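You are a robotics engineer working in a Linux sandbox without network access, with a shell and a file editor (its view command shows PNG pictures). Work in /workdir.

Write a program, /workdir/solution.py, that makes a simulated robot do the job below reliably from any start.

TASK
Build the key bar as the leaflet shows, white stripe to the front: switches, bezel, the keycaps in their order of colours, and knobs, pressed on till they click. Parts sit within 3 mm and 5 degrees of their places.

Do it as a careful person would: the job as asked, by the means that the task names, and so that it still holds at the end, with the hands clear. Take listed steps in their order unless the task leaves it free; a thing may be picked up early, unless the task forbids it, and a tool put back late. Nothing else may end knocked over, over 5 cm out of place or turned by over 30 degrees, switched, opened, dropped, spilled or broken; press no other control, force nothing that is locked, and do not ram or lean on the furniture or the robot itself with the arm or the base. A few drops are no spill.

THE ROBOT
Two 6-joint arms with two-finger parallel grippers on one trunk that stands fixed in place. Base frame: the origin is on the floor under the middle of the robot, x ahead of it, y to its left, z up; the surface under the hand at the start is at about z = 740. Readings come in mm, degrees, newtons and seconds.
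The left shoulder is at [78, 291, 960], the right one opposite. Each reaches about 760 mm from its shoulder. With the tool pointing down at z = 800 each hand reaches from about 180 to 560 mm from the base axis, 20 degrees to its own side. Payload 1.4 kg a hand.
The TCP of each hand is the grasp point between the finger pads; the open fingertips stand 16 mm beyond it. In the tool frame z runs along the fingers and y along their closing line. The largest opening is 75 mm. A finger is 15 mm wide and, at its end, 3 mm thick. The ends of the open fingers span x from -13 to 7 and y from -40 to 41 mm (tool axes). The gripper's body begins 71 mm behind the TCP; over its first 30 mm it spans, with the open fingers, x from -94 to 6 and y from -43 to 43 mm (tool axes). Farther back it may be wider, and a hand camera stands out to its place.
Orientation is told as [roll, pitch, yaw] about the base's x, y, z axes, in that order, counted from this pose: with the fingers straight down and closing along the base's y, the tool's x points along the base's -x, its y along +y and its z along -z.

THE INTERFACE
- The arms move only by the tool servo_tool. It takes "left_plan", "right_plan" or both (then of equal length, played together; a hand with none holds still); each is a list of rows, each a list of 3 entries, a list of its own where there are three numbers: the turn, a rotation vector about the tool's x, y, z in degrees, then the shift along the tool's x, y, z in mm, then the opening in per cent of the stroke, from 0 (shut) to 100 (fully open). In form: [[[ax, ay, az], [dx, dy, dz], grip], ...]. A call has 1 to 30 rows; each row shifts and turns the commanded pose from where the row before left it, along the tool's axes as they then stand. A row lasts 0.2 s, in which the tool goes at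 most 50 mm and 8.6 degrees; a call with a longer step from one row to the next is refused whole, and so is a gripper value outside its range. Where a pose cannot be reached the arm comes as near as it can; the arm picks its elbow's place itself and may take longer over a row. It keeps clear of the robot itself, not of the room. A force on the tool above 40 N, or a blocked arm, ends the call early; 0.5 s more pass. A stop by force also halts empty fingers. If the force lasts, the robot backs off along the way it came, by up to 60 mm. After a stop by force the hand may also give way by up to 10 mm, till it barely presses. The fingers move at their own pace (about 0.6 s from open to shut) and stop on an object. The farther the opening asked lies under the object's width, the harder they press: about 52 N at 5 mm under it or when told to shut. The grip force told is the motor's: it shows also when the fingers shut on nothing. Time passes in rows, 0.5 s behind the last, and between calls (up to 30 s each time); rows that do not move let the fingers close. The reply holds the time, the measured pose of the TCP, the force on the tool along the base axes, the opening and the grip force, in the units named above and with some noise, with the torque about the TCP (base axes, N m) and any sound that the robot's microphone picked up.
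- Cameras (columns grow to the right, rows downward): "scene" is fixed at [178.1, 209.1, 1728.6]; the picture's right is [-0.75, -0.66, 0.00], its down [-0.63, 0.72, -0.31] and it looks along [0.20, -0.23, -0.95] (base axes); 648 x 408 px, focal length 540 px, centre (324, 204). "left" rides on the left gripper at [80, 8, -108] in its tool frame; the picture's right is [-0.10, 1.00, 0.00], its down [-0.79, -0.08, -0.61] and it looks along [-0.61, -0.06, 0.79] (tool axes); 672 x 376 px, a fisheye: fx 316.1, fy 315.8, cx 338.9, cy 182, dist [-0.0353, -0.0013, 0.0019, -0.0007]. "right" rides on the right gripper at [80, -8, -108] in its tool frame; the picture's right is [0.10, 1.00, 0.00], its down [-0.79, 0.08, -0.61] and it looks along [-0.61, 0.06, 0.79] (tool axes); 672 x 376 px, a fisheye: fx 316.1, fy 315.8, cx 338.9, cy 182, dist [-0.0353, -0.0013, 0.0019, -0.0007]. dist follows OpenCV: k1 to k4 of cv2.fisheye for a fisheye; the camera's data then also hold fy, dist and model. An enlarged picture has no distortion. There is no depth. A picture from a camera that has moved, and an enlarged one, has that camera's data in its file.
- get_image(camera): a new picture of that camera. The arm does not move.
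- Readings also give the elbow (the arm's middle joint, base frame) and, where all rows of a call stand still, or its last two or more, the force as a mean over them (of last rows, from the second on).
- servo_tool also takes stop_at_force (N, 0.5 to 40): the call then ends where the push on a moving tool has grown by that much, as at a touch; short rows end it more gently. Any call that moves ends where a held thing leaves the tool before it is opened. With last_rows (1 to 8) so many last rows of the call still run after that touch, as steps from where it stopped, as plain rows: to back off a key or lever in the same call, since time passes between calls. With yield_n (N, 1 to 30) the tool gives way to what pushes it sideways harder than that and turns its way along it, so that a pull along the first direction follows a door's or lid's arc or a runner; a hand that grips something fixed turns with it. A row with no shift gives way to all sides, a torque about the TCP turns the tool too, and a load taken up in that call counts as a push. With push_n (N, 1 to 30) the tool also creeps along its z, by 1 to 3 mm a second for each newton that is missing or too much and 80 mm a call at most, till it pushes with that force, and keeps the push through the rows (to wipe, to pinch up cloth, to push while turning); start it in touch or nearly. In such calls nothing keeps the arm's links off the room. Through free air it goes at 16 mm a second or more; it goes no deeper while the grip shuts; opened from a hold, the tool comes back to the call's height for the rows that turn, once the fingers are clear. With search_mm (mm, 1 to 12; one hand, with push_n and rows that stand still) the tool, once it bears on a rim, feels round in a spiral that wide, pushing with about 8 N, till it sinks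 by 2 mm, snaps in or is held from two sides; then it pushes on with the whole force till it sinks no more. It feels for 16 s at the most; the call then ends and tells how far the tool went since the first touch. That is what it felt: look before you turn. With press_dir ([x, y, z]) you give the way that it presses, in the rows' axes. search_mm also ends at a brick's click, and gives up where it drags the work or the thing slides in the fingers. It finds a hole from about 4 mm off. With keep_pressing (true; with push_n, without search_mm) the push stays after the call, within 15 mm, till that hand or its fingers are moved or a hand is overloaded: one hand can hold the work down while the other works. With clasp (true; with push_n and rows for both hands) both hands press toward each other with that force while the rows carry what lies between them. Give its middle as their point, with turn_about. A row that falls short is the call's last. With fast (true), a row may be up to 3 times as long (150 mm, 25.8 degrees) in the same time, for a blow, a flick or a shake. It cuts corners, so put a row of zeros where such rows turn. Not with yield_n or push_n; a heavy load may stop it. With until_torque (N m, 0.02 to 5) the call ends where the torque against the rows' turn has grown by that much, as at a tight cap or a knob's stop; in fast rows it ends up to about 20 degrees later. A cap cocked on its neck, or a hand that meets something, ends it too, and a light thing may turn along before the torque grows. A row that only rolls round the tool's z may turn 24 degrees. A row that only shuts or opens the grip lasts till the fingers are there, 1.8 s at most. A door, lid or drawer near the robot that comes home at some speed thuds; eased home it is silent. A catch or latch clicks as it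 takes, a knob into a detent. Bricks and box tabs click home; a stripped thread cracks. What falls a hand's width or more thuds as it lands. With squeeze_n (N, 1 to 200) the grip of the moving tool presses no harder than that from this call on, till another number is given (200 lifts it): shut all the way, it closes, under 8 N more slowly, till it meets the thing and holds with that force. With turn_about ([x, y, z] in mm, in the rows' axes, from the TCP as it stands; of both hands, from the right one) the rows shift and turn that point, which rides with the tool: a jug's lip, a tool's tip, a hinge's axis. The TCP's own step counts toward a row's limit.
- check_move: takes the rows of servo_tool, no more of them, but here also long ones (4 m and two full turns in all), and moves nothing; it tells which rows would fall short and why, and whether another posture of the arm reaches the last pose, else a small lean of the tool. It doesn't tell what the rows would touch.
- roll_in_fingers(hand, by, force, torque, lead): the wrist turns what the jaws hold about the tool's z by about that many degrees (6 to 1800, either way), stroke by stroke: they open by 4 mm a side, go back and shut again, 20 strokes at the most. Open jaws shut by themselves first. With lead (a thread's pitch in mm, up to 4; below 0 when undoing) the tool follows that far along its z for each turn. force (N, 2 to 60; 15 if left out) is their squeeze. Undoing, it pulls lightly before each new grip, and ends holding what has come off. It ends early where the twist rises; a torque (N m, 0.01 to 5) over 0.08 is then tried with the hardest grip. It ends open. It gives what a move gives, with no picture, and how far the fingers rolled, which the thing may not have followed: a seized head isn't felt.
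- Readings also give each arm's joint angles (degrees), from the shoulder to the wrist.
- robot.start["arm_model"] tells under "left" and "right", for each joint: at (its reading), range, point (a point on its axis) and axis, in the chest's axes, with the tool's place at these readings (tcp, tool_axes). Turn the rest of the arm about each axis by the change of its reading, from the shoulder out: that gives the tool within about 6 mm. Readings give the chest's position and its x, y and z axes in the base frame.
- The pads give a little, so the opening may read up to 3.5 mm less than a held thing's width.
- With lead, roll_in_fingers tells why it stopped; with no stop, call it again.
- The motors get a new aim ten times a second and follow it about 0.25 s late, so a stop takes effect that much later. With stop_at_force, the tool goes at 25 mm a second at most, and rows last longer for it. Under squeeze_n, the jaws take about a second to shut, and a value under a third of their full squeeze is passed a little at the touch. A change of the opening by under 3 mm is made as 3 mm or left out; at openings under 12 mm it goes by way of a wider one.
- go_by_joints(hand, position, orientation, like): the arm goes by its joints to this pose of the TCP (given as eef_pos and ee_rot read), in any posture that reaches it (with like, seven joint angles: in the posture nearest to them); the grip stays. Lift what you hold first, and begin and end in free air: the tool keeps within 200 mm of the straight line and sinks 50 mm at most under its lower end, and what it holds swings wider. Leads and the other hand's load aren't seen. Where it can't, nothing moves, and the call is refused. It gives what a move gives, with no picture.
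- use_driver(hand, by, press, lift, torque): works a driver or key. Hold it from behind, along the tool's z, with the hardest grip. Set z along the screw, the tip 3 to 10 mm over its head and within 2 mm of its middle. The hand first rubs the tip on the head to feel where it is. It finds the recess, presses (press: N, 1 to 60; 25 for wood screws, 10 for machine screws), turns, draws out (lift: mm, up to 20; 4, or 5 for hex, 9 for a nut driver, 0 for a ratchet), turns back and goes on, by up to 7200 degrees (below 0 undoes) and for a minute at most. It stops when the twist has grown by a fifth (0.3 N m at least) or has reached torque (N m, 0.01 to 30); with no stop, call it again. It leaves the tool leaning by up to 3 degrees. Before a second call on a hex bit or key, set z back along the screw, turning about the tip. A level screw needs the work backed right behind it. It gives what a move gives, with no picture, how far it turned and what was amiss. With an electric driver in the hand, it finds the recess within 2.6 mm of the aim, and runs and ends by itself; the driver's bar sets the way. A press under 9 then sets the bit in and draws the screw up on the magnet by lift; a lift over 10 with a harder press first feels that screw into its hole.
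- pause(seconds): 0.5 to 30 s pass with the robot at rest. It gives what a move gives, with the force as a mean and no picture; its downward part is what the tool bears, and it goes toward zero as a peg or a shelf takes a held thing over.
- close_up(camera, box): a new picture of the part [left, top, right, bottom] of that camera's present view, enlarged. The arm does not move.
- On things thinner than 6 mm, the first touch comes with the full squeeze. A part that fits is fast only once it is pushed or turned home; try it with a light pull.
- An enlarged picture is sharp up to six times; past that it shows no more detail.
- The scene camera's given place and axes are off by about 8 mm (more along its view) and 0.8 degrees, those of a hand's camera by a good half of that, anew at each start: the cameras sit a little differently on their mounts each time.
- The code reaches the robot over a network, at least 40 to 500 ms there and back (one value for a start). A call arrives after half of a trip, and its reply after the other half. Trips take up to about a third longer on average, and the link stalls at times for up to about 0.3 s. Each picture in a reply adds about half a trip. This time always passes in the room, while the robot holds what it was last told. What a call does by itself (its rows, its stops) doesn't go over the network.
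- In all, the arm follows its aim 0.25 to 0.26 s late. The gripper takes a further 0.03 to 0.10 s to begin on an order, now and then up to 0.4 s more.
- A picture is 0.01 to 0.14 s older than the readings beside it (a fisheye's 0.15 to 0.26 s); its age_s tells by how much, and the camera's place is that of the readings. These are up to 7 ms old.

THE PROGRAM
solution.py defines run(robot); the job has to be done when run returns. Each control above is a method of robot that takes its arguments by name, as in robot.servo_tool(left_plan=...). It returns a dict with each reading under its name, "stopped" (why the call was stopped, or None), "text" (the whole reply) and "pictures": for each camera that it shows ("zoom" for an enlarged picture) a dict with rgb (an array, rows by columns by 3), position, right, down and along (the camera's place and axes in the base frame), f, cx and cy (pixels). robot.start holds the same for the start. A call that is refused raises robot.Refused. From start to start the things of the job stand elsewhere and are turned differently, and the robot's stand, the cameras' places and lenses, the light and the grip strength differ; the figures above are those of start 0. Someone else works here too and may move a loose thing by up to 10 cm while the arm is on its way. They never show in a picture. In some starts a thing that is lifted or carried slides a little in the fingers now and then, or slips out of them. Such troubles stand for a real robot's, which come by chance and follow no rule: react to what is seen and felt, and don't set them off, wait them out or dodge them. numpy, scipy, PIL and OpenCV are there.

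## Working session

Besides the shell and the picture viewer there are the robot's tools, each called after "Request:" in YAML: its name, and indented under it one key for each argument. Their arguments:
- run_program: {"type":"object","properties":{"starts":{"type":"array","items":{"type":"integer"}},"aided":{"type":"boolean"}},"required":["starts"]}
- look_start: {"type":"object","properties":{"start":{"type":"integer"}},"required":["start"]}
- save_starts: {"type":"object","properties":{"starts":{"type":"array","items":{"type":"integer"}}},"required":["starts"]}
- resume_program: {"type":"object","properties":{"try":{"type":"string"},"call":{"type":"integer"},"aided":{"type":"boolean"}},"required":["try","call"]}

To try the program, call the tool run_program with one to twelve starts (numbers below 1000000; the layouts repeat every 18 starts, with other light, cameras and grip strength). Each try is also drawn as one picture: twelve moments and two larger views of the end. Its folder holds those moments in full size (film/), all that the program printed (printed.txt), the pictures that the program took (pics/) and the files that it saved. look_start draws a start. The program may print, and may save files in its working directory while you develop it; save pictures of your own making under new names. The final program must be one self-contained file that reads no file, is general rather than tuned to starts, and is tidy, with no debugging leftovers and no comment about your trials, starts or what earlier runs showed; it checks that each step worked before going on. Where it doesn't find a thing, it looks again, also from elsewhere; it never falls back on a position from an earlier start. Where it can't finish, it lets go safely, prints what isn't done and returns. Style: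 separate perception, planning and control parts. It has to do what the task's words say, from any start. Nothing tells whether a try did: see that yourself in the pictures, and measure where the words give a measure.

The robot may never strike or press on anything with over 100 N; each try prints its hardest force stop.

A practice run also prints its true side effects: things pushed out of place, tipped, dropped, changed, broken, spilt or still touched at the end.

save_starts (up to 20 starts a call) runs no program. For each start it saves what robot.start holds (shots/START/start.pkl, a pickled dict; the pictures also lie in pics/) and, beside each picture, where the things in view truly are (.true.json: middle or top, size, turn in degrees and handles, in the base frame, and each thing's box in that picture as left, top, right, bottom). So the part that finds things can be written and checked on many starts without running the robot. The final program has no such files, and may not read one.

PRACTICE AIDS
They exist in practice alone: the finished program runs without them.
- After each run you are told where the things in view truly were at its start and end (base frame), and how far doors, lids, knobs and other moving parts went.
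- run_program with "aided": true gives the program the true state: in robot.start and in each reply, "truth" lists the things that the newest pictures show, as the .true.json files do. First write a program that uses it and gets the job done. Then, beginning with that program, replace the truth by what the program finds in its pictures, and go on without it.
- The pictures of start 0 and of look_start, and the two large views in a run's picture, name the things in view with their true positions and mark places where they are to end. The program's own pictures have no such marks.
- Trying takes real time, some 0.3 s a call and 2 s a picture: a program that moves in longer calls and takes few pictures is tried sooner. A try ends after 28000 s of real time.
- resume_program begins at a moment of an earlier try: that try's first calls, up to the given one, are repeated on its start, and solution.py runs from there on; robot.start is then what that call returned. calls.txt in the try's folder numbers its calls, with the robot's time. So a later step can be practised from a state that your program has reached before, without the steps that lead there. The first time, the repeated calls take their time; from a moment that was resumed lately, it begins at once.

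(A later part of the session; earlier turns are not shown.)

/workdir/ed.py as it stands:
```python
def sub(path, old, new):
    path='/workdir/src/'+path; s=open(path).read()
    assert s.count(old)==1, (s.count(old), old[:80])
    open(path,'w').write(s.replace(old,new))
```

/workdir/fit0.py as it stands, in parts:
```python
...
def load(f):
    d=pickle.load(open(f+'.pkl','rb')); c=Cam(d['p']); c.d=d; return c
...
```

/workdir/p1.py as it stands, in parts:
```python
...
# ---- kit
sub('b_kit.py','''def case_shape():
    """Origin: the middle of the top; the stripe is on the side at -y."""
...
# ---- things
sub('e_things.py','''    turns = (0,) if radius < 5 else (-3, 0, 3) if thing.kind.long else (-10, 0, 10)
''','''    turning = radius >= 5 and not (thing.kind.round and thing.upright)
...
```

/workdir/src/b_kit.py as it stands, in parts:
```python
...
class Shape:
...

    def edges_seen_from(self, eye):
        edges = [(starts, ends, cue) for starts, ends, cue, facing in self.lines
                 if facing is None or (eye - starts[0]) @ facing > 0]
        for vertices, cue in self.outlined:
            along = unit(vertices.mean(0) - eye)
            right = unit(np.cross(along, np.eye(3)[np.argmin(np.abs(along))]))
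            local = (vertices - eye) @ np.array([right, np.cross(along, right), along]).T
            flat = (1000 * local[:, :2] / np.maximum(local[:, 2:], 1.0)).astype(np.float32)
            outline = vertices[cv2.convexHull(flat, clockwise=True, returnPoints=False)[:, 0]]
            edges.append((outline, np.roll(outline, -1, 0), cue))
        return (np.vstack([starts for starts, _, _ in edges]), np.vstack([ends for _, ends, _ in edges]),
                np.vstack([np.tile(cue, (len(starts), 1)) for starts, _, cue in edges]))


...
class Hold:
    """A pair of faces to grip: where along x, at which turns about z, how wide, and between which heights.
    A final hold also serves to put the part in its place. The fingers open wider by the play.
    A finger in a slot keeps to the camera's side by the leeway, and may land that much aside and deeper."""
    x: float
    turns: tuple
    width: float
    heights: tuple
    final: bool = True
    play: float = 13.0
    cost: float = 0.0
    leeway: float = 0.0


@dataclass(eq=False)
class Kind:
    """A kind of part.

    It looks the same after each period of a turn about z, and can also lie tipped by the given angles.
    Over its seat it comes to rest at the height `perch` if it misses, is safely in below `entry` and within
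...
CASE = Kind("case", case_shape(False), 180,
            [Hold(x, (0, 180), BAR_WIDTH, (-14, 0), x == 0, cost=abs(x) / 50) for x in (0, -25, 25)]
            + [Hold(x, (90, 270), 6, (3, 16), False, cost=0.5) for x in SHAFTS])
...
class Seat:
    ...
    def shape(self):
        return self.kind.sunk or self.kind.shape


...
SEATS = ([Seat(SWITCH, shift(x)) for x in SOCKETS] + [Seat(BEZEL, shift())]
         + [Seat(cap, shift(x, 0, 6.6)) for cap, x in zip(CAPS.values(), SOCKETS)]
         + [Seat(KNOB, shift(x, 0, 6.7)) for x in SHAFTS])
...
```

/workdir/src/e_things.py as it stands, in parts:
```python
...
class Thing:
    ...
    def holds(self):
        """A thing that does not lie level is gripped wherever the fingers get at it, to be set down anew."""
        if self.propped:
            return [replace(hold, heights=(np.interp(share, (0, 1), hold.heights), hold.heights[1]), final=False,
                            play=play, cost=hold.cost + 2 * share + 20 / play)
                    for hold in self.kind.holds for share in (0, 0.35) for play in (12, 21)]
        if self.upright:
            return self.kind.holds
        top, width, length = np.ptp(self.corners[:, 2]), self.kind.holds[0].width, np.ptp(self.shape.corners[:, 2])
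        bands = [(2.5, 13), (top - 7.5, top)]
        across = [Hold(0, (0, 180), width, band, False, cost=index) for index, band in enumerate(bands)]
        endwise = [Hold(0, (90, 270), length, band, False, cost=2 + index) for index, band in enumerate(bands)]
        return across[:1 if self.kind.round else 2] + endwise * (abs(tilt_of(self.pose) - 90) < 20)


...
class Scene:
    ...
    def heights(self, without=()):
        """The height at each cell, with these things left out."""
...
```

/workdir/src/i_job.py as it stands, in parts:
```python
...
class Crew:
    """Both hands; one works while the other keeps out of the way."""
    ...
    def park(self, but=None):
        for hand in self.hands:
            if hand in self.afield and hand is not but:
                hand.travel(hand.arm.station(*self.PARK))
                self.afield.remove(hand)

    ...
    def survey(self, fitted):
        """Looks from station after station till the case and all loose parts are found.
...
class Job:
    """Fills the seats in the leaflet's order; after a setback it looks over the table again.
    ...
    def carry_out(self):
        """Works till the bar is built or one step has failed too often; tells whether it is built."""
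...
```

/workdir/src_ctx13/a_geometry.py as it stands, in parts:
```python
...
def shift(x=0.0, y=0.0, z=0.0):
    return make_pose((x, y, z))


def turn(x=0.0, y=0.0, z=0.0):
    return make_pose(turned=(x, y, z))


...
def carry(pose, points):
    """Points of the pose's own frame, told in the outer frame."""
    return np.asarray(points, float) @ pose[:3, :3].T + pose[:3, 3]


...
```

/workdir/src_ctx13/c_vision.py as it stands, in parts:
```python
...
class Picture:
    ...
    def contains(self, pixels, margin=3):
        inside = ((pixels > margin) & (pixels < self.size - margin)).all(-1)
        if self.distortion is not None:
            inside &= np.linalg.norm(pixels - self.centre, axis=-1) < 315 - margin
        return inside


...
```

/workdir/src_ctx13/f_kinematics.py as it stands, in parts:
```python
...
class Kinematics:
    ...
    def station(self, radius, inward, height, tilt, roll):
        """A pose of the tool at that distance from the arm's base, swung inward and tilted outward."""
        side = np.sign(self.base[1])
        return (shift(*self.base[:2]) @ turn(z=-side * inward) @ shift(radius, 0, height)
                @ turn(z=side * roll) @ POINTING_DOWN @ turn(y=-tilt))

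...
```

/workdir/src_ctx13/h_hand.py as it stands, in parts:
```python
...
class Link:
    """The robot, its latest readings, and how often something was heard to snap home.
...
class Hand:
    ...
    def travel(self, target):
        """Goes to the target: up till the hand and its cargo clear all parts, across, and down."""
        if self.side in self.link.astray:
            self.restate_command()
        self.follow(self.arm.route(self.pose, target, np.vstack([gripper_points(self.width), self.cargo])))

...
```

```bash
cd /workdir; sed -n 280,540p src/i_job.py
```

```text
            bar.pose = fit.pose
        log("   bar", round(fit.support, 2), round(fit.length), "SIGHT", outer_step(place, inverse(bar.pose) @ self.pose), "F", self.hand.push)  #DEV
        shot("sight", picture, [(self.thing.shape, self.pose), (bar.shape, fit.pose)], self.hand.blockers)  #DEV
        return miss_of(self.kind, place, inverse(bar.pose) @ self.pose)

    def feel_distance(self, place, height):
        """A picture hardly tells how far away a small part is; a part that rests at its perch does.
        A height well above the perch is taken for it only if it comes twice running."""
        gap = height - self.kind.perch
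        again, self.last_gap = abs(gap - self.last_gap) < 0.8, gap
        if not self.kind.long and -1 < gap < (5 if again else 2.5):
            step = np.clip(self.farther - 0.7 * gap / (self.hand.pose[:3, :3] @ self.ray)[2], -3, 6) - self.farther
            self.held, self.farther = shift(*self.ray * step) @ self.held, self.farther + step
            log("   farther", round(self.farther, 2))  #DEV
        return miss_of(self.kind, place, inverse(self.scene.bar.pose) @ self.pose)

    def is_in(self, miss, doubt):
        return miss.aside < 2.2 and miss.across < self.kind.snug + doubt and miss.height < self.kind.entry

    def try_at(self, place, aim, doubt):
        """Lands the part that far beside its place and presses it if it is in; tells whether it may be let go.
        One that rests on the lead-in is first helped down by a light push."""
        hand, kind = self.hand, self.kind
        self.land(self.scene.bar.pose @ shift(*aim, kind.entry - 2) @ place)
        if not self.snapped:
            miss = self.sight(place)
            if miss.aside < 1.8 and miss.height < kind.perch - 0.2 and not self.is_in(miss, doubt):
                hand.press(self.PUSHES[:1], self.held[:3, 3])
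                miss = miss if self.snapped else self.sight(place)
        if not self.snapped:
            miss = self.feel_distance(place, miss.height)
            if not self.is_in(miss, doubt):
                return False
            hand.press(self.PUSHES[:1] if kind is BEZEL else self.PUSHES, self.held[:3, 3], miss.height - kind.proud)
        if self.snapped:
            return True
        miss = self.sight(place)
        return miss.height < kind.proud + 1.2 if kind is BEZEL else self.is_in(miss, 0.0)

    def fit_on(self, place):
        """Lands the part on its place in the bar's frame till it is in, and lets it go."""
        hand, bar, seeker = self.hand, self.scene.bar, Seeker()
        hand.travel(bar.pose @ shift(0, -58 * self.kind.long, 42) @ place @ inverse(self.held))
        locate(hand, self.scene, bar, carry(bar.pose, place[:3, 3]), 10, [(self.thing.shape, self.pose)])
        self.sight(place)
        for landing in range(self.LANDINGS):
            if self.overhang(self.pose) > self.kind.entry - 0.6:
                raise Replan(f"the {self.kind.name} has slid too far up between the fingers")
            if self.try_at(place, seeker.aim, 0.08 * landing):
                return self.let_go()
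            seeker.missed_at(outer_step(place, inverse(bar.pose) @ self.pose)[:2])
            log("   aim", seeker.aim)  #DEV
        raise Setback(f"the {self.kind.name} did not go on")


# ======================================================================================
# Control: the job
# ======================================================================================

class Job:
    """Fills the seats in the leaflet's order; after a setback it looks over the table again.

    `tried` holds, for each seat that a part was brought to, how many snaps had been heard till then.
    """

    SETBACKS_PER_STEP = 8

    def __init__(self, robot):
        self.link = Link(robot)
        self.crew = Crew(self.link)
        self.scene = self.planner = self.handling = None
        self.fitted, self.tried, self.failed_grips, self.in_doubt = [], {}, [], True

    @property
    def remaining(self):
        return [seat for seat in SEATS if seat not in self.fitted]

    def take(self, thing, grip):
        self.crew.take(grip.hand)
        log("TAKE", thing.kind.name, P(thing.pose), grip.hand.side, "x", grip.hold.x, "tilt", grip.tilt, "joints", grip.hand.arm.joints_for(thing.frame @ grip.pose))  #DEV
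        self.handling = Handling(self.scene, thing, grip)
        self.failed_grips.append(thing.frame @ grip.pose)
        self.handling.reach()
        self.handling.lift()
        self.failed_grips.pop()
        return self.handling

    def make_room(self, thing):
        """Sets aside a neighbour that keeps the fingers from the thing."""
        other = self.planner.hindrance(thing)
        if other:
            move = self.planner.move_aside(other, self.scene.bar.pose)
            self.take(other, move.grip).set_down(move.goal)
            raise Replan(f"the {other.kind.name} had to make way for the {thing.kind.name}")

    def fetch(self, thing, place):
        """Takes the thing in a grip that can put it in the place, if need be after setting it down elsewhere."""
        for enough in (Planner.REGRIP, 20, 20, 20, 20, np.inf):
            self.make_room(thing)
            move = self.planner.move_for(thing, place, enough)
            log("PLAN", round(move.cost, 1), "last" if move.last else "stage", P(move.goal))  #DEV
            handling = self.take(thing, move.grip)
            if move.last:
                return handling, move.goal
            handling.set_down(move.goal)
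        raise Setback(f"the {thing.kind.name} could not be taken in the right way")

    def arrange_case(self):
        """Lays the case with its stripe to the front where the hands can work on it."""
        bar, spot = self.scene.bar, self.planner.work_spot(self.remaining)
        if spot is None:
            return
        for thing, blocked in self.planner.in_the_way(spot[None]).items():
            if blocked[0]:
                move = self.planner.move_aside(thing, spot)
                self.take(thing, move.grip).set_down(move.goal)
        handling, goal = self.fetch(bar, spot)
        handling.set_down(goal)
        if not faces_front(bar.pose) or norm(bar.pose[:2, 3] - spot[:2, 3]) > 12:
            raise Setback("the case does not lie as it should")

    def inspect(self, hand, seat):
        """How high over the seat its part lies; None if it is not there."""
        bar = self.scene.bar
        middle = carry(bar.pose @ seat.pose, seat.kind.shape.middle)
        picture = hand.look(middle, 240 if seat.kind.long else 80)
        rest = bar_shape([other for other in self.fitted if other is not seat])
        return height_on_seat(picture, seat, rest, bar.pose, hand.blockers)

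    def is_home(self, seat, height):
        """The bezel has to lie flat; any other part has to be there and to have snapped."""
        return height is not None and (height < 3.5 if seat.kind is BEZEL else self.link.snaps > self.tried[seat])

    def hover_over(self, seat):
        """Brings a hand with shut fingers over the seat; gives it, and its pose on top of the part."""
        bar = self.scene.bar
        place = seat.pose @ shift(68 * (seat.kind is BEZEL))
        hand, stance = self.planner.stance_over(bar.pose @ place, seat.kind.shape.corners[:, 2].max())
        self.crew.take(hand).opening = 0
        hand.travel(shift(z=36) @ bar.pose @ place @ stance)
        locate(hand, self.scene, bar, carry(bar.pose, place[:3, 3]), 10)
        return hand, bar.pose @ place @ stance

    def push_home(self, seat):
        """Presses on a part that lies on the seat with shut fingers; tells whether it is home.
        One that will not go home counts as loose again."""
        hand, tool = self.hover_over(seat)
        height = self.inspect(hand, seat)
        if height is not None and not self.is_home(seat, height):
            with suppress(Bump):
                hand.lower(shift(z=height) @ tool, True)
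            if self.link.snaps == self.tried[seat]:
                hand.press(Handling.PUSHES)
            hand.rise(36)
            height = self.inspect(hand, seat)
        if height is not None:
            self.scene.note_seat(seat, None if self.is_home(seat, height) else height)
        return self.is_home(seat, height)

    def install(self, seat):
        """Puts a part on the seat; tells whether it is home."""
        bar = self.scene.bar
        thing = self.planner.handiest(seat.kind, bar.pose @ seat.pose)
        handling, goal = self.fetch(thing, bar.pose @ seat.pose)
        self.tried[seat] = self.link.snaps
        handling.fit_on(inverse(bar.pose) @ goal)
        self.scene.loose.remove(thing)
        return self.is_home(seat, self.inspect(handling.hand, seat))

    def fill(self, seat):
        log("SEAT", SEATS.index(seat), seat.kind.name, self.link.readings["time_s"])  #DEV
        if not (seat in self.tried and self.push_home(seat) or self.install(seat) or self.push_home(seat)):
            raise Setback(f"the {seat.kind.name} is not on its seat")
        self.fitted.append(seat)
        self.failed_grips.clear()
        self.scene.bar.shape = bar_shape(self.fitted)

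    def check_bar(self):
        """Looks at the finished bar once more; a part that is not on its seat is to be fitted again."""
        for seat in SEATS[len(SOCKETS) + 1:]:
            if self.inspect(self.hover_over(seat)[0], seat) is None:
                self.fitted.remove(seat)
                raise Setback(f"the {seat.kind.name} is not on its seat")
        if not faces_front(self.scene.bar.pose):
            raise Setback("the bar has turned")

    def free_hands(self):
        """Sets down what is held, on a free spot or else right below, and lifts the hand clear."""
        handling, self.handling = self.handling, None
        if handling is None:
            return
        hand, thing = handling.hand, handling.thing
        for spare in (1, 4, 8):
            with suppress(Setback):
                if handling.holding:
                    hand.rise(30)
                    thing.pose = handling.pose
                    tool = shift(z=handling.overhang(thing.pose) + spare) @ hand.pose
                    grip = replace(handling.grip, pose=inverse(thing.frame) @ tool)
                    handling.set_down(self.planner.move_aside(thing, self.scene.bar.pose, [grip]).goal)
        with suppress(Bump):
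            if handling.holding:
                self.in_doubt = True
                hand.rise(TABLE - 3 - carry(hand.pose, hand.cargo)[:, 2].min(), 5, stop_at_force=8)
        handling.let_go()

    def look_over_table(self):
        """If the case is not found as it was last known, the part last tried may be on it after all."""
        try:
            return self.crew.survey(self.fitted)
        except Setback:
            if len(self.tried) == len(self.fitted):
                raise
            return self.crew.survey(list(self.tried))

    def work(self):
        if self.in_doubt:
            self.scene = self.look_over_table()
            self.planner = Planner(self.crew.hands, self.scene, self.failed_grips)
        self.arrange_case()
        for seat in self.remaining:
            self.fill(seat)
        self.check_bar()

    def carry_out(self):
        """Works till the bar is built or one step has failed too often; tells whether it is built."""
        setbacks = [0] * (len(SEATS) + 1)
        while max(setbacks) < self.SETBACKS_PER_STEP:
            try:
                self.work()
                return True
            except Exception as trouble:
                print(f"Setback: {trouble}.")
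                log("SETBACK", trouble); log_trouble(trouble)  #DEV
                setbacks[len(self.fitted)] += 1
                self.in_doubt = not isinstance(trouble, Replan) or setbacks[len(self.fitted)] % 3 == 0
            with suppress(Exception):
                self.free_hands()
        return False


def run(robot):
    job = Job(robot)
    built = job.carry_out()
    with suppress(Exception):
        job.crew.park()
    if built:
        print("The key bar is built.")
    else:
        print("Not done:", ", ".join(seat.kind.name for seat in job.remaining) or "the last check of the bar")
```

```bash
cd /workdir; cat src/h_hand.py; cat build.py devhooks.py x_bezel.py | head -150
```

```text
# ======================================================================================
# Control: one hand with its camera
# ======================================================================================

class Link:
    """The robot, its latest readings, and how often something was heard to snap home.
    A call that ends early leaves both hands `astray`: their commanded poses are only roughly known."""

    SIDES = ("left", "right")

    def __init__(self, robot):
        self.robot, self.readings, self.snaps, self.astray = robot, robot.start, 0, set()

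    def call(self, name, **arguments):
        try:
            reply = getattr(self.robot, name)(**arguments)
        except self.robot.Refused as refusal:
            raise Setback(f"{name} was refused: {refusal}") from refusal
        self.readings = {**self.readings, **reply}
        sounds = " ".join(line for line in reply["text"].splitlines() if line.startswith("heard"))
        self.snaps += "snap" in sounds or "click" in sounds
        log_call(name, arguments, reply)  #DEV
        return reply


class Hand:
    """Poses and joint angles are the true ones as far as known: the readings plus the calibrated offsets.
    The hand takes a kind of part that much `higher` than sight tells as its earlier grips have shown to be needed."""

    STROKE = 75.0
    DRAG = np.array([0.28, 0.7, 0.55, 0.5, 0.4, 0.5])
    SIDEWAYS = np.array([True, False, False, False, True, True])
    LOOSE = np.array([0, 0, 0, 0, 0.9, 0.7])
    RUN_UP = 24.0

    def __init__(self, link, side):
        start = link.robot.start
        self.link, self.side = link, side
        self.model, self.arm = Kinematics(start, side), Kinematics(start, side)
        self.offsets = np.zeros(6)
        self.command, self.opening, self.load = self.read_pose, self.STROKE, 0.0
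        self.fisheye = Picture(start["pictures"][side])
        self.mount, self.aligned = inverse(self.read_pose) @ self.fisheye.pose, False
        self.gains = white_balance(self.fisheye, self.blockers)
        self.trims, self.higher = defaultdict(lambda: np.zeros(3)), defaultdict(float)
        self.cargo = np.zeros((0, 3))

    def reading(self, name):
        return self.link.readings[f"{self.side}_{name}"]

    @property
    def read_pose(self):
        turned = Rotation.from_euler("xyz", self.reading("ee_rot"), degrees=True).as_matrix()
        return make_pose(self.reading("eef_pos"), turned) @ POINTING_DOWN

    @property
    def read_joints(self):
        return self.model.joints_for(self.read_pose)

    @property
    def joints(self):
        return self.read_joints + self.offsets

    @property
    def pose(self):
        return self.arm.forward(self.joints)

    @property
    def width(self):
        return self.reading("gripper_width")

    @property
    def push(self):
        """How hard the tool bears down."""
        return self.reading("force")[2]

    @property
    def blockers(self):
        return [(gripper_shape(self.width), self.pose)]

    def look(self, point=None, size=None):
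        """The camera's whole view, or an enlarged one of that size (mm) round the point."""
        self.fisheye.pose = self.pose @ self.mount
        if point is None:
            data = self.link.call("get_image", camera=self.side)["pictures"][self.side]
        else:
            half = np.clip(size * self.fisheye.scale_at(point) / 2, 30, 186)
            centre = np.clip(self.fisheye.project(point), half, self.fisheye.size - half)
            box = np.r_[centre - half, centre + half].round().astype(int).tolist()
            data = self.link.call("close_up", camera=self.side, box=box)["pictures"]["zoom"]
        balanced = np.minimum(data["rgb"] * self.gains, 255).round().astype(np.uint8)
        return Picture({**data, "rgb": balanced}, self.fisheye.pose)

    def align_camera(self, enough):
        """Finds how the camera sits on the hand from its view of the open fingers, if enough of them shows."""
        tool = self.pose
        guesses = [tool @ shift(z=depth) for depth in range(-18, 19, 6)]
        fit = search_shape(self.look(tool[:3, 3], 125), gripper_shape(self.width), guesses,
                           prior_of((8, 8, 8), (0.5, 0.5, 0.5)), radius=18, count=10)
        log("camera", self.side, own_step(tool, fit.pose), round(fit.support, 2))  #DEV
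        if fit.support > enough:
            self.mount, self.aligned = inverse(fit.pose) @ tool @ self.mount, True

    def bearing_up(self, joints, load):
        """How far the joints' aims have to lead for the arm to bear up that load at the cargo's middle."""
        return self.arm.yielding(joints, load * UP, self.cargo.sum(0) / max(len(self.cargo), 1))

    def rows_for(self, aims):
        """Rows that send the joints through these aims, one each unless the step is too long for that."""
        rows, command = [], self.command
        for aim in aims:
            leading = aim - self.offsets + self.bearing_up(aim, self.load)
            goal = self.model.forward(np.clip(leading, *(self.model.limits + (0.3, -0.3)).T))
            step = own_step(command, goal)
            for remaining in range(int(max(norm(step[:3]) / 45, norm(step[3:]) / 8)) + 1, 0, -1):
                step = own_step(command, goal) / remaining
                rows.append([step[3:].tolist(), step[:3].tolist(), 100 * self.opening / self.STROKE])
                command = command @ make_pose(step[:3], step[3:])
        return rows

    def send(self, rows, **options):
        for first in range(0, len(rows), 30):
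            plan = rows[first:first + 30]
            reply = self.link.call("servo_tool", **{f"{self.side}_plan": plan}, **options)
            if reply["stopped"] or "now the measured" in reply["text"] or "out of reach" in reply["text"]:
                self.command, self.link.astray = self.read_pose, set(Link.SIDES)
                lost = "left the tool" in reply["text"]
                raise (Setback if lost else Bump)(f"the {self.side} arm {reply['stopped'] or 'fell short'}")
            for turned, shifted, _ in plan:
                self.command = self.command @ make_pose(shifted, turned)

    def play(self, aims, **options):
        self.send(self.rows_for(aims), **options)

    def follow(self, poses, **options):
        """Goes through these poses, each joint leading by as much as its friction holds it back.
        Where the elbow is nearly straight it has to turn a lot, and is given more time."""
        way, lead, aims = [self.joints], np.zeros(6), []
        for joints in self.arm.joints_for(poses):
            pace = np.interp(joints[2], (30, 60), (4, 12))
            way += list(np.linspace(way[-1], joints, int(abs(joints - way[-1])[2] / pace) + 2)[1:])
        for behind, joints in zip(way, way[1:]):
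            lead = np.clip(lead + joints - behind, -self.DRAG, self.DRAG)
            aims.append(joints + lead)
        self.play(aims + aims[-1:], **options)

    def shut(self, squeeze):
        self.opening = 0
        self.send([[[0, 0, 0], [0, 0, 0], 0]], squeeze_n=squeeze)

    def release(self, opening):
        """Opens the fingers; the joints' aims are first set where the joints stand, so that the hand stays."""
        rows = self.rows_for([self.joints])
        self.opening = min(opening, self.STROKE)
        self.send(rows + [[[0, 0, 0], [0, 0, 0], 100 * self.opening / self.STROKE]])

    def rise(self, height, pace=20.0, **options):
        """Straight up by that much, or as far as the arm reaches."""
        if poses := self.arm.vertical(self.pose, height, pace):
            self.follow(poses, **options)

    def hoist(self, height):
        """Lifts the cargo; a heavy one's weight is corrected by how far the arm falls short."""
        top = shift(z=height) @ self.pose
        self.rise(height)
        short = top[2, 3] - self.pose[2, 3]
        log("   hoist short", round(short, 1))  #DEV
        if self.load and short > 10:
            per_newton = outer_step(self.pose, self.arm.forward(self.joints + self.bearing_up(self.joints, 1)))[2]
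            self.load += min((short - 5) / per_newton, 2.5)
            self.rise(short)

    def travel(self, target):
        """Goes to the target: up till the hand and its cargo clear all parts, across, and down."""
        if self.side in self.link.astray:
            self.restate_command()
        self.follow(self.arm.route(self.pose, target, np.vstack([gripper_points(self.width), self.cargo])))

    def restate_command(self):
        """Makes the commanded pose what it is taken to be, well above the table."""
        with suppress(Bump):
            self.rise(max(TRAVEL_HEIGHT + 70 - self.pose[2, 3], 0))
        self.link.astray.remove(self.side)
        angles = Rotation.from_matrix((self.command @ POINTING_DOWN)[:3, :3]).as_euler("xyz", degrees=True)
        with suppress(Setback):
            self.link.call("go_by_joints", hand=self.side, position=self.command[:3, 3].tolist(),
                           orientation=angles.tolist(), like=list(self.reading("joint angles")))

    def lower(self, target, to_touch, point=(0, 0, 16)):
        """Comes straight down on the target, and learns from how far that point of the tool misses.

        The way down is brisk, since slow joints stick and jump. The joints that act sideways are set
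        before it, the wrist's only if they are well off; the base makes up for their rest.
        """
        now, spot = self.joints, carry(target, point)
        trim = self.trims[to_touch, round(tilt_of(target @ POINTING_DOWN) / 30), self.load > 0]
        outward = unit((spot - self.arm.base) * (1, 1, 0))
        axes = np.array([outward, np.cross(UP, outward), UP])
        aim = shift(*(trim @ axes)) @ target
        goal = self.arm.joints_for(aim)
        kept = np.where(np.abs(now - goal) < self.LOOSE, now - goal, 0)
        aside = (carry(self.arm.forward(goal + kept), point) - carry(aim, point)) @ axes[1]
        kept[0] = -self.arm.signs[0] * np.degrees(aside / ((spot - self.arm.base) @ outward))
        wanted = goal + kept - now
        kick = self.SIDEWAYS * self.DRAG * np.sign(wanted) * (np.abs(wanted) > 0.04)
        way = [self.arm.joints_for(shift(z=height) @ aim) + kept for height in (self.RUN_UP, 16, 9, 4, 0)]
        lead = ~self.SIDEWAYS * self.DRAG * 0.7 * np.sign(way[-1] - way[0])
        ending = [self.arm.joints_for(shift(z=-4) @ aim) + kept + lead] if to_touch else [way[-1] + lead, way[-1]]
        self.play([now + way[0] - way[1] - lead, way[0] - lead + kick, way[0] - lead + kick]
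                  + [joints + lead for joints in way] + ending)
        miss = axes @ (carry(self.pose, point) - spot)
        if to_touch:
            miss[2] = max(miss[2], 0) if self.push < 2.5 else -1.0 * (self.push > 9)
        trim[:] = np.clip(trim - 0.5 * np.clip(miss, -5, 5), -9, 9)
        log("      trim", miss, trim)  #DEV

    def press(self, forces, point=(0, 0, 16), depth=0.0):
        """Sinks by the depth and pushes straight down, ever harder, till something snaps home."""
        snaps, force = self.link.snaps, 0.0
        if depth > 2.5:
            with suppress(Bump):
                self.rise(-depth - 0.1, 4)
        start = self.pose

        def aims(pushes, share):
            joints = self.arm.joints_for(shift(z=share * np.clip(self.pose[2, 3] - start[2, 3], -7, 0)) @ start)
            return [joints + self.arm.yielding(joints, -push * UP, point) for push in pushes]

        try:
            for goal in forces:
                if self.link.snaps == snaps:
                    self.play(aims((force / 2 + goal / 2, goal, goal), 1.0))
                    force = goal
        except Bump:
            force = 2.0
        self.play(aims((force / 2, 1.0), 0.5))
import sys,glob
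text='\n\n'.join(open(f).read().strip('\n')+'\n' for f in sorted(glob.glob('/workdir/src/*.py')))
if 'final' in sys.argv: text=''.join(l for l in text.splitlines(True) if not l.rstrip().endswith('#DEV'))
else:
    text+='\n\n'+open('/workdir/devhooks.py').read()
    for a in sys.argv[1:]: text+='\n'+open(a).read()
open('/workdir/solution.py','w').write(text); compile(text,'solution.py','exec'); print(len(text.splitlines()),'lines')
import pickle as _pickle, time as _time
import numpy as np, cv2
np.set_printoptions(precision=2,suppress=True,linewidth=250)
_log=None; _N=[0]; LOG_TO_STDOUT=False; SHOTS=True
def log(*a):
    global _log
    if LOG_TO_STDOUT: return print(*a)
    if _log is None: _log=open('log.txt','a')
    print(*a,file=_log,flush=True)
def draw(pic,items,bl=()):
    im=pic.rgb[...,::-1].copy()
    for shape,pose in items:
        e=visible_edges(pic,shape,pose,bl,most=250)
        if not len(e): continue
        for p in e.in_picture(pic,pose)[0]: cv2.circle(im,(int(p[0]*16-8),int(p[1]*16-8)),14,(255,0,255),-1,cv2.LINE_AA,4)
    return im
def keep(name,p,**k): _pickle.dump(dict(rgb=p.rgb,f=p.focal,c=p.centre,dist=p.distortion,pose=p.pose,**k),open(name+'.pkl','wb'))
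def shot(tag,p,items=(),bl=(),full=False,**k):
    if not SHOTS: return
    _N[0]+=1; name=f'{_N[0]:03d}_{tag}'; log('   >',name)
    cv2.imwrite(name+'.jpg',draw(p,items,bl),[1,85])
    if full:
        if 'patch' in k: q=k['patch']; k['patch']=(q.pose,q.size,q.support,[c.name for c in q.kinds])
        keep(name,p,blockers=[(s.solids,T) for s,T in bl],poses=[T for _,T in items],**k)
def P(T): return f'{T[:3,3]} yaw {heading(T):.1f} tilt {tilt_of(T):.1f}'
def log_call(name,a,r):
    if name!='servo_tool': return
    side='left' if 'left_plan' in a else 'right'
    extra=[l for l in r['text'].split('\n') if l and not l.startswith(('left_','right_','chest','time_s','left joints allow','right joints allow','stops so far'))]
    log(f"      {r['time_s']:.1f} {side[0]} n{len(a[side+'_plan'])}",np.array(r[side+'_eef_pos']),'F',np.array(r.get(side+'_mean force',r[side+'_force'])).round(0),'w',r[side+'_gripper_width'],extra or '')
def draw_scene(scene):
    h=scene.heights(); im=cv2.applyColorMap(np.clip((h-740)*5,0,255).astype(np.uint8),cv2.COLORMAP_JET); im[(h<741)&scene.ground]=230; im[(h<741)&~scene.ground]=120
    return im[::-1,::-1].copy()
def log_scene(scene):
    for t in scene.things: log('THING',t.kind.name,P(t.pose),t.support)
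    if SHOTS:
        _N[0]+=1; cv2.imwrite(f'{_N[0]:03d}_scene.png',draw_scene(scene))
def save_scene(scene,hands):
    _N[0]+=1
    _pickle.dump(dict(things=[(t.kind.name,t.pose,t.support) for t in scene.things],fixtures=scene.fixtures.astype(np.float16),ground=scene.ground,cal=[(h.offsets,h.arm.footing) for h in hands]),open(f'{_N[0]:03d}_scene.pkl','wb'))
def save_calibration(c):
    _pickle.dump(dict(views=[(v.hand.side,v.read_joints) for v in c.views],marks=[(k.name,T) for k,T in c.marks.items()],rows=(c.view_index,c.mark_index,c.seen,c.weights)),open('calibration.pkl','wb'))
try: Job.SETBACKS_PER_STEP=5
except NameError: pass
def log_trouble(t):
    if not isinstance(t,Setback):
        import traceback; log('TRACEBACK',traceback.format_exc())
_lc=log_call
def log_call(name,a,r):
    _lc(name,a,r)
    if name=='close_up' and r.get('truth'):
        for t in r['truth']:
            if 'bezel' in t['name']: log('   TRUTH',t['name'],t.get('centre'),t.get('yaw'))
def run(robot):
    job=Job(robot)
    for attempt in range(3):
        try:
            if job.in_doubt:
                job.scene=job.look_over_table(); job.planner=Planner(job.crew.hands,job.scene,job.failed_grips)
            bezel=[t for t in job.scene.loose if t.kind is BEZEL][0]
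            log('SEAT 6')
            move=job.planner.move_for(bezel,shift(400,0,760)@turn(z=-90),3)
            job.take(bezel,move.grip).set_down(move.goal)
            log('DONE'); break
        except Setback as e:
            log('SETBACK',e); job.in_doubt=not isinstance(e,Replan); job.free_hands()
_loc=Handling.locate
def _locate(self,radius):
    a=self.hand.read_pose; self.hand.link.call('pause',seconds=0.5); log('   settle',outer_step(a,self.hand.read_pose),self.hand.reading('joint angles'),self.hand.read_joints)
    return _loc(self,radius)
Handling.locate=_locate
```

```bash
cd /workdir; cat plan_test.py; grep -n 'SETBACK\|TAKE\|THING\|PLAN\|SEAT' runs/057_start126/log.txt | sed -n 30,100p; ls runs/057_start126 | head -5; ls runs/057_start126/film; sed -n 268,284p runs/057_start126/calls.txt | cut -c1-200
```

```text
exec(open('/workdir/lib.py').read())
LOG_TO_STDOUT=True; SHOTS=False
KINDS={k.name:k for k in [CASE,BEZEL,SWITCH,KNOB,*CAPS.values()]}
class FakeRobot: pass
def load_scene(path):
    d=pickle.load(open(path,'rb')); n=int(path.split('start')[1].split('/')[0])%18
    r=FakeRobot(); r.start=pickle.load(open(f'/workdir/shots/{n}/start.pkl','rb'))
    hands=[Hand(Link(r),s) for s in ('left','right')]
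    for h,(o,f) in zip(hands,d['cal']): h.offsets,h.arm.footing=o,f
    sc=Scene.__new__(Scene); sc.fixtures=d['fixtures'].astype(np.float32); sc.ground=d['ground']; sc.loose=[]
    for name,T,sup in d['things']:
        k=KINDS[name]
        if k is SWITCH and tilt_of(T)<20 and sup==740: sup=HOLDER; T=T.copy(); T[2,3]=HOLDER-0.3; T[:2,3]-=(8,0)
        t=Thing(k,k.shape_on(sup) if tilt_of(T)<25 else k.shape,T,sup)
        if k is CASE: sc.bar=t
        else: sc.loose.append(t)
    return hands,sc
def say(thing,m):
    g=m.grip
    print(f'  {thing.kind.name:14s}',P(thing.pose),g.hand.side,'x',g.hold.x,'tilt',g.tilt,'roll',g.hand.arm.joints_for(thing.frame@g.pose)[5].round(),'cost',round(m.cost,1),'LAST' if m.last else 'stage',P(m.goal))
def put(thing,goal):
    thing.shape=thing.shape if thing.kind is CASE else thing.kind.shape
    thing.pose,thing.support=goal,TABLE
    if tilt_of(goal)<30: thing.pose=shift(*thing.middle[:2],TABLE)@turn(z=heading(thing.frame))@lying(thing.shape)
def fetch(pl,thing,place):
    for enough in (Planner.REGRIP,20,20,20,20,np.inf):
        m=pl.move_for(thing,place,enough); say(thing,m)
        if m.last: return m
        put(thing,m.goal)
    raise Setback('never')
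def dry(path):
    hands,sc=load_scene(path); pl=Planner(hands,sc,[]); t0=time.time()
    spot=pl.work_spot(SEATS); print(' t',round(time.time()-t0,1))
    if spot is not None:
        for thing,b in pl.in_the_way(spot[None]).items():
            if b[0]: m=pl.move_aside(thing,spot); say(thing,m); put(thing,m.goal)
        put(sc.bar,fetch(pl,sc.bar,spot).goal)
    for i,seat in enumerate(SEATS):
        place=sc.bar.pose@seat.pose
        thing=pl.handiest(seat.kind,place); fetch(pl,thing,place); sc.loose.remove(thing); sc.bar.shape=bar_shape(SEATS[:i+1])
    print(' t',round(time.time()-t0,1))
if __name__=='__main__':
    for p in sys.argv[1:]:
        print(p)
        try: dry(p)
        except Setback as e: print('SETBACK',e)
469:TAKE switch [382.32 278.63 752.3 ] yaw -26.3 tilt 0.0 left x 0 tilt 0 joints [  6.7   38.59 107.1   35.72  90.13 -19.62]
504:SEAT 4 switch 263.9
505:PLAN 0.5 last [358.05 -40.35 760.93] yaw -90.1 tilt 0.1
506:TAKE switch [383.6  195.78 752.3 ] yaw -116.4 tilt 0.0 left x 0 tilt 0 joints [ 25.38  33.9  115.51  31.96  89.66 -91.05]
549:SEAT 5 switch 293.0
550:PLAN 0.6 last [359.34 -58.12 761.38] yaw -89.9 tilt 0.2
551:TAKE switch [400.51 229.46 752.3 ] yaw 63.7 tilt 0.0 left x 0 tilt 0 joints [  5.    38.02 108.13  35.26  90.17  68.71]
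586:SEAT 6 bezel 326.7
587:PLAN 5.0 stage [490. 196. 740.] yaw -105.0 tilt 0.0
588:TAKE bezel [581.55 159.17 752.6 ] yaw -97.9 tilt 0.0 left x -80.3 tilt 20 joints [ 6.65 64.1  58.23 39.08 89.7  -1.2 ]
615:PLAN 0.3 last [358.01 -11.4  761.31] yaw -90.0 tilt 0.2
616:TAKE bezel [490.13 192.99 740.  ] yaw -105.4 tilt 0.0 left x 0 tilt 0 joints [ 19.77  54.7   80.15  46.55  89.79 -85.66]
660:SEAT 7 red keycap 379.1
661:PLAN 0.5 last [358.45  36.65 768.53] yaw -0.1 tilt 0.1
663:TAKE red keycap [ 466.53 -175.21  740.  ] yaw -122.9 tilt 0.0 right x 0 tilt 0 joints [13.16 54.02 79.72 47.12 90.25 46.08]
683:SETBACK the right arm stopped in row 20 (right hand): the held thing left the tool; the commanded pose is now the measured one
819:THING yellow keycap [ 537.64 -157.58  740.  ] yaw -27.7 tilt 0.0 740.0
820:THING red keycap [398.87  -9.78 749.43] yaw -59.9 tilt 94.5 740.0
821:THING orange keycap [ 318.91 -234.21  740.  ] yaw -93.7 tilt 0.0 740.0
822:THING blue keycap [ 330.25 -149.47  740.  ] yaw -166.4 tilt 0.0 740.0
823:THING white keycap [ 383.79 -244.14  740.  ] yaw -147.3 tilt 0.0 740.0
824:THING green keycap [426.18 -94.77 740.  ] yaw -96.7 tilt 0.0 740.0
825:THING knob [600.43 -72.89 740.  ] yaw -160.5 tilt 0.0 740.0
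826:THING knob [ 583.43 -193.31  740.  ] yaw 170.6 tilt 0.0 740.0
827:THING case [358.09 -12.8  760.  ] yaw -90.0 tilt 0.0 740.0
834:SEAT 7 red keycap 520.4
843:TAKE case [358.78 -11.51 761.57] yaw -90.1 tilt 0.2 left x -80.0 tilt 0 joints [33.92 45.63 91.24 44.45 89.47 33.84]
888:SETBACK the fingers did not come round the case
1013:THING red keycap [400.16 -13.22 749.39] yaw -48.9 tilt 95.0 740.0
1014:THING white keycap [ 381.89 -242.36  740.  ] yaw -56.9 tilt 0.0 740.0
1015:THING blue keycap [ 329.23 -151.51  740.  ] yaw -76.9 tilt 0.0 740.0
1016:THING green keycap [425.6 -97.5 740. ] yaw -6.9 tilt 0.0 740.0
1017:THING orange keycap [ 315.5 -234.1  740. ] yaw -4.1 tilt 0.0 740.0
1018:THING knob [ 584.7  -195.19  740.  ] yaw -179.6 tilt 0.0 740.0
1019:THING yellow keycap [ 535.26 -162.77  740.  ] yaw -27.7 tilt 0.0 740.0
1020:THING knob [603.45 -81.67 740.  ] yaw -62.1 tilt 0.0 740.0
1021:THING case [358.15 -12.93 760.  ] yaw -90.0 tilt 0.0 740.0
1023:SEAT 7 red keycap 653.5
1033:TAKE case [358.34 -11.81 761.53] yaw -90.1 tilt 0.3 right x 80.0 tilt 0 joints [32.02 41.05 98.49 41.36 89.96 32.1 ]
1078:SETBACK the fingers did not come round the case
1210:THING green keycap [428.19 -95.05 740.  ] yaw -96.8 tilt 0.0 740.0
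1211:THING yellow keycap [ 538.92 -160.12  740.  ] yaw -27.9 tilt 0.0 740.0
1212:THING orange keycap [ 317.82 -234.09  740.  ] yaw -3.5 tilt 0.0 740.0
1213:THING blue keycap [ 331.08 -152.46  740.  ] yaw -166.5 tilt 0.0 740.0
1214:THING white keycap [ 382.14 -244.16  740.  ] yaw -57.2 tilt 0.0 740.0
1215:THING red keycap [401.01 -11.6  749.4 ] yaw -57.9 tilt 94.4 740.0
1216:THING knob [ 585.36 -197.44  740.  ] yaw -177.8 tilt 0.0 740.0
1217:THING knob [602.26 -76.25 740.  ] yaw -137.4 tilt 0.0 740.0
1218:THING case [357.02 -11.67 760.  ] yaw -89.9 tilt 0.0 740.0
1220:SEAT 7 red keycap 812.1
1228:TAKE case [358.42 -11.72 761.52] yaw -90.1 tilt 0.2 left x -80.0 tilt 10 joints [ 36.43  38.53 102.69  32.    95.33  36.04]
1273:SETBACK the fingers did not come round the case
1392:THING red keycap [401.66 -13.44 749.4 ] yaw -48.2 tilt 95.0 740.0
1393:THING white keycap [ 381.3  -242.48  740.  ] yaw -147.3 tilt 0.0 740.0
1394:THING blue keycap [ 328.12 -150.16  740.  ] yaw 13.3 tilt 0.0 740.0
1395:THING green keycap [423.93 -96.11 740.  ] yaw -6.8 tilt 0.0 740.0
1396:THING orange keycap [ 314.09 -232.72  740.  ] yaw -94.0 tilt 0.0 740.0
1397:THING knob [ 583.77 -195.68  740.  ] yaw 177.7 tilt 0.0 740.0
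1398:THING yellow keycap [ 533.44 -160.84  740.  ] yaw -27.8 tilt 0.0 740.0
1399:THING knob [603.16 -80.87 740.  ] yaw -65.4 tilt 0.0 740.0
1400:THING knob [ 230.68 -149.94  750.93] yaw 8.5 tilt 89.0 740.0
1401:THING case [356.7  -11.73 760.  ] yaw -89.9 tilt 0.0 740.0
1403:SEAT 7 red keycap 954.9
1412:TAKE case [358.42 -11.37 761.77] yaw -90.0 tilt 0.1 left x -80.0 tilt -10 joints [31.88 53.73 78.6  57.53 84.27 31.37]
1457:SETBACK the fingers did not come round the case
001_view.jpg
001_view.pkl
002_seen.jpg
003_seen.jpg
004_seen.jpg
00_0s.png
01_36s.png
02_73s.png
03_119s.png
04_170s.png
05_244s.png
06_304s.png
07_422s.png
08_583s.png
09_725s.png
10_868s.png
11_1011s.png
268 395.9 s servo_tool
269 396.3 s close_up
270 398.1 s servo_tool
271 399.5 s servo_tool
272 399.8 s close_up
273 404.6 s servo_tool
274 406.0 s servo_tool
275 407.4 s servo_tool
276 408.7 s servo_tool
277 409.7 s go_by_joints
278 412.6 s servo_tool
279 412.9 s get_image
280 413.8 s close_up
281 414.8 s close_up
282 415.8 s close_up
283 416.9 s close_up
284 417.9 s close_up
```

```bash
cd /workdir; cp -r src src_ctx14; cat ed.py; cat > /tmp/e.py <<'EOF'
from ed import sub
sub('b_kit.py', '''    def edges_seen_from(self, eye):
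''', '''    def contains(self, point):
        return any((planes @ (*point, 1) < 0).all() for _, planes in self.solids)

    def edges_seen_from(self, eye):
''')
sub('b_kit.py', '''    leeway: float = 0.0

''', '''    leeway: float = 0.0

    @property
    def fingertip(self):
        """A point that has to be free for one of the fingers."""
        return carry(shift(self.x) @ turn(z=self.turns[0]), (0, self.width / 2 + 1.5, self.heights[0]))

''')
sub('b_kit.py', '''x == 0, cost=abs(x) / 50) for x in (0, -25, 25)]''', '''x == 0, cost=(x / 25) ** 2 / 2) for x in (0, -25, 25, -50, 50)]''')
sub('e_things.py', '''            return self.kind.holds
''', '''            return [hold for hold in self.kind.holds if not self.shape.contains(hold.fingertip)]
''')
EOF
PYTHONPATH=. python3 /tmp/e.py; sed -n 1,60p src/f_kinematics.py; cat lib.py | head -30
```

```text
def sub(path, old, new):
    path='/workdir/src/'+path; s=open(path).read()
    assert s.count(old)==1, (s.count(old), old[:80])
    open(path,'w').write(s.replace(old,new))
# ======================================================================================
# Planning: the arms' kinematics and their calibration
# ======================================================================================

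class Kinematics:
    """One arm: a turning base, three parallel joints, and a wrist that swings and rolls.
    The base turns inward only so far that the arm stays clear of the robot's body."""

    JOINTS = [0, 1, 3, 4, 5, 6]
    LEVEL = np.array([0.0, 0.0, 90.0, 0.0, 90.0, 0.0])
    STIFFNESS = np.radians([80.0, 80.0, 80.0, 10.0, 10.0, 10.0])
    MOST_INWARD = 70.0

    def __init__(self, start, side):
        model = start["arm_model"][side]
        self.footing = np.eye(4)
        chest = make_pose(start["chest position"], from_axes(start["chest axes"]))
        self.limits = np.array(model["range"])[self.JOINTS]
        self.limits[0, 1] = self.MOST_INWARD
        self.reference = np.array(model["at"])[self.JOINTS]
        self.points = carry(chest, np.array(model["point"])[self.JOINTS])
        self.axes = np.array([chest[:3, :3] @ unit(axis) for axis in np.array(model["axis"])[self.JOINTS]])
        self.tool = chest @ make_pose(model["tcp"], from_axes(model["tool_axes"]))
        self.tool, self.points, self.axes = self.chain(self.LEVEL)
        self.reference = self.LEVEL
        self.base, shoulder, elbow, wrist, swing = self.points[:5]
        self.shoulder = np.array([shoulder[0] - self.base[0], shoulder[2]])
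        self.upper_arm, self.forearm = norm(elbow - shoulder), norm(wrist - elbow)
        self.forearm_rise = np.arctan2(wrist[2] - elbow[2], wrist[0] - elbow[0])
        self.wrist_link = swing[0] - wrist[0]
        self.wrist_centre = carry(inverse(self.tool), [swing[0], swing[1], wrist[2]])
        self.signs = np.sign([self.axes[0, 2], self.axes[4, 2], self.axes[5, 0]])

    def chain(self, joints):
        """The tool's pose, and each joint's point and axis."""
        link, points, axes = self.footing, [], []
        for point, axis, angle in zip(self.points, self.axes, joints - self.reference):
            points.append(carry(link, point))
            axes.append(link[:3, :3] @ axis)
            spin = rotation(axis * angle)
            link = link @ make_pose(point - spin @ point, spin)
        return link @ self.tool, np.array(points), np.array(axes)

    def forward(self, joints):
        return self.chain(joints)[0]

    def solve(self, poses):
        """Joint angles for one pose or an array of them, and the reach that is to spare (mm)."""
        poses = inverse(self.footing) @ np.asarray(poses)
        centre = poses[..., :3, :3] @ self.wrist_centre + poses[..., :3, 3]
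        x, y = centre[..., 0] - self.base[0], centre[..., 1] - self.base[1]
        yaw = np.arctan2(y, x)
        turned = poses[..., :3, :3] @ self.tool[:3, :3].T
        cos, sin = np.cos(yaw)[..., None], np.sin(yaw)[..., None]
        ahead = cos * turned[..., 0, :] + sin * turned[..., 1, :]
        aside = cos * turned[..., 1, :] - sin * turned[..., 0, :]
        pitch = np.arctan2(-turned[..., 2, 0], ahead[..., 0])
        out = np.hypot(x, y) - self.shoulder[0] - self.wrist_link * np.cos(pitch)
        rise = centre[..., 2] - self.shoulder[1] + self.wrist_link * np.sin(pitch)
        longest = self.upper_arm + self.forearm - 2
import pickle, sys, time, os, json, glob
exec(open('/workdir/devhooks.py').read())
for _f in sorted(glob.glob('/workdir/src/*.py')):
    exec(compile(open(_f).read(),_f,'exec'))
np.set_printoptions(precision=2,suppress=True,linewidth=170)
def back(name):
    d=pickle.load(open(name+'.pkl','rb')); T=d['pose']
    p=Picture(dict(rgb=d['rgb'],f=d['f'][0],fy=d['f'][1],cx=d['c'][0],cy=d['c'][1],dist=d['dist'],position=T[:3,3],right=T[:3,0],down=T[:3,1],along=T[:3,2])); p.d=d; return p
def truth(start):
    out=[]
    for f in sorted(glob.glob(f'/workdir/shots/{start%18}/pics/*.true.json')):
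        d=json.load(open(f)); d=d if isinstance(d,list) else d['things']
        for t in d:
            if not any(t['name']==o['name'] and t['centre']==o['centre'] for o in out): out.append(t)
    return out
def true_pose(t):
    z=dict(case=760,bezel=753,switch=752,keycap=740,knob=740)[t['name'].split()[-1]]
    return make_pose((*t['centre'][:2],z),(0,0,t['yaw']))
def raw(run,call):
    f=glob.glob(f'/workdir/runs/{run}/pics/{call:03d}_*.png')[0]; d=json.load(open(f[:-4]+'.json'))
    d['rgb']=cv2.imread(f)[...,::-1].copy(); return Picture(d)
def overlay(p,items,bl=(),most=900):
    im=p.rgb[...,::-1].copy()
    for shape,pose in items:
        e=visible_edges(p,shape,pose,bl,most=most)
        for q in e.in_picture(p,pose)[0]: cv2.circle(im,(int(q[0]*16-8),int(q[1]*16-8)),12,(255,0,255),-1,cv2.LINE_AA,4)
    return im
def raw(run,shot):
    """raw picture behind overlay number `shot`"""
    j=cv2.imread(glob.glob(f'/workdir/runs/{run}/{shot:03d}_*.jpg')[0]); small=lambda im:cv2.resize(im,(24,24),interpolation=cv2.INTER_AREA).astype(float)
```

```bash
cd /workdir; cat > mkresume.py <<'EOF'
import sys,pickle,numpy as np
start,n=int(sys.argv[1]),int(sys.argv[2])
s=pickle.load(open(f'/workdir/shots/{start}/start.pkl','rb'))
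def plain(x):
    if isinstance(x,dict): return {k:plain(v) for k,v in x.items()}
    if isinstance(x,(list,tuple,np.ndarray)): return [plain(v) for v in x]
    return x.item() if isinstance(x,np.generic) else x
keep={k:plain(s[k]) for k in ('arm_model','chest position','chest axes')}
open('/workdir/x_resume.py','w').write(f'''
_KEEP={keep!r}
class _R:
    def __init__(s,robot):
        s.r=robot; s.Refused=robot.Refused
        a=robot.get_image(camera='left'); b=robot.get_image(camera='right')
        s.start={{**robot.start,**robot.pause(seconds=0.5),**_KEEP,'pictures':dict(left=a['pictures']['left'],right=b['pictures']['right'])}}
    def __getattr__(s,n): return getattr(s.r,n)
def run(robot):
    job=Job(_R(robot)); job.link.astray=set(Link.SIDES)
    job.fitted=SEATS[:{n}]; job.tried={{seat:-1 for seat in job.fitted}}
    for hand in job.crew.hands:
        hand.opening=hand.STROKE; hand.travel(hand.arm.station(*Crew.PARK))
    job.crew.survey(job.fitted)
    print(job.carry_out()); job.crew.park()
''')
EOF
python3 mkresume.py 126 7 && python3 build.py x_resume.py; ls runs | tail -3
```

```text
2596 lines
057_start167
057_start169
057_start171
```

Request:
resume_program:
  try: "057_start126"
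  call: 278

```text
start 126: the program ran to its end; ended at 1096 s after 405 calls; force stops 0; side effects: none; picture: runs/059_start126/film.png
truly, at the start (base frame, mm): key bar case middle [389.0, 25.0, 758.0], turned -47.0 degrees; wooden bezel middle [574.0, 166.0, 756.0], turned -97.0 degrees; key switch middle [377.0, 280.0, 755.0], turned -116.0 degrees; key switch middle [361.0, 248.0, 755.0], turned -116.0 degrees; key switch middle [346.0, 216.0, 755.0], turned -116.0 degrees; key switch middle [411.0, 264.0, 755.0], turned -116.0 degrees; key switch middle [395.0, 232.0, 755.0], turned -116.0 degrees; key switch middle [380.0, 199.0, 755.0], turned -116.0 degrees; red keycap middle [464.0, -169.0, 746.0], turned -122.0 degrees; orange keycap middle [317.0, -228.0, 746.0], turned 87.0 degrees; yellow keycap middle [536.0, -155.0, 746.0], turned -117.0 degrees; green keycap middle [425.0, -92.0, 746.0], turned -96.0 degrees; blue keycap middle [330.0, -147.0, 746.0], turned -76.0 degrees; white keycap middle [381.0, -238.0, 746.0], turned -57.0 degrees; black volume knob middle [597.0, -71.0, 748.0], turned -78.0 degrees; black volume knob middle [581.0, -190.0, 748.0], turned -119.0 degrees
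truly, at the end (base frame, mm): key bar case middle [327.0, -3.0, 758.0], turned -89.0 degrees; wooden bezel middle [327.0, -2.0, 763.0], turned -89.0 degrees; key switch middle [328.0, -12.0, 763.0], turned -179.0 degrees; key switch middle [327.0, 26.0, 763.0], turned -179.0 degrees; key switch middle [327.0, 7.0, 763.0], turned -89.0 degrees; key switch middle [327.0, 45.0, 763.0], turned -179.0 degrees; key switch middle [328.0, -50.0, 763.0], turned 91.0 degrees; key switch middle [328.0, -31.0, 763.0], turned -89.0 degrees; red keycap middle [327.0, 45.0, 773.0], turned 90.0 degrees; orange keycap middle [327.0, 26.0, 773.0], turned -179.0 degrees; yellow keycap middle [327.0, 7.0, 773.0], turned 1.0 degrees; green keycap middle [328.0, -12.0, 773.0], turned 1.0 degrees; blue keycap middle [328.0, -31.0, 773.0], turned 1.0 degrees; white keycap middle [328.0, -50.0, 773.0], turned 91.0 degrees; black volume knob middle [329.0, -83.0, 775.0], turned 172.0 degrees; black volume knob middle [326.0, 77.0, 775.0], turned 67.0 degrees
Setback: the case had to make way for the red keycap.
True
```

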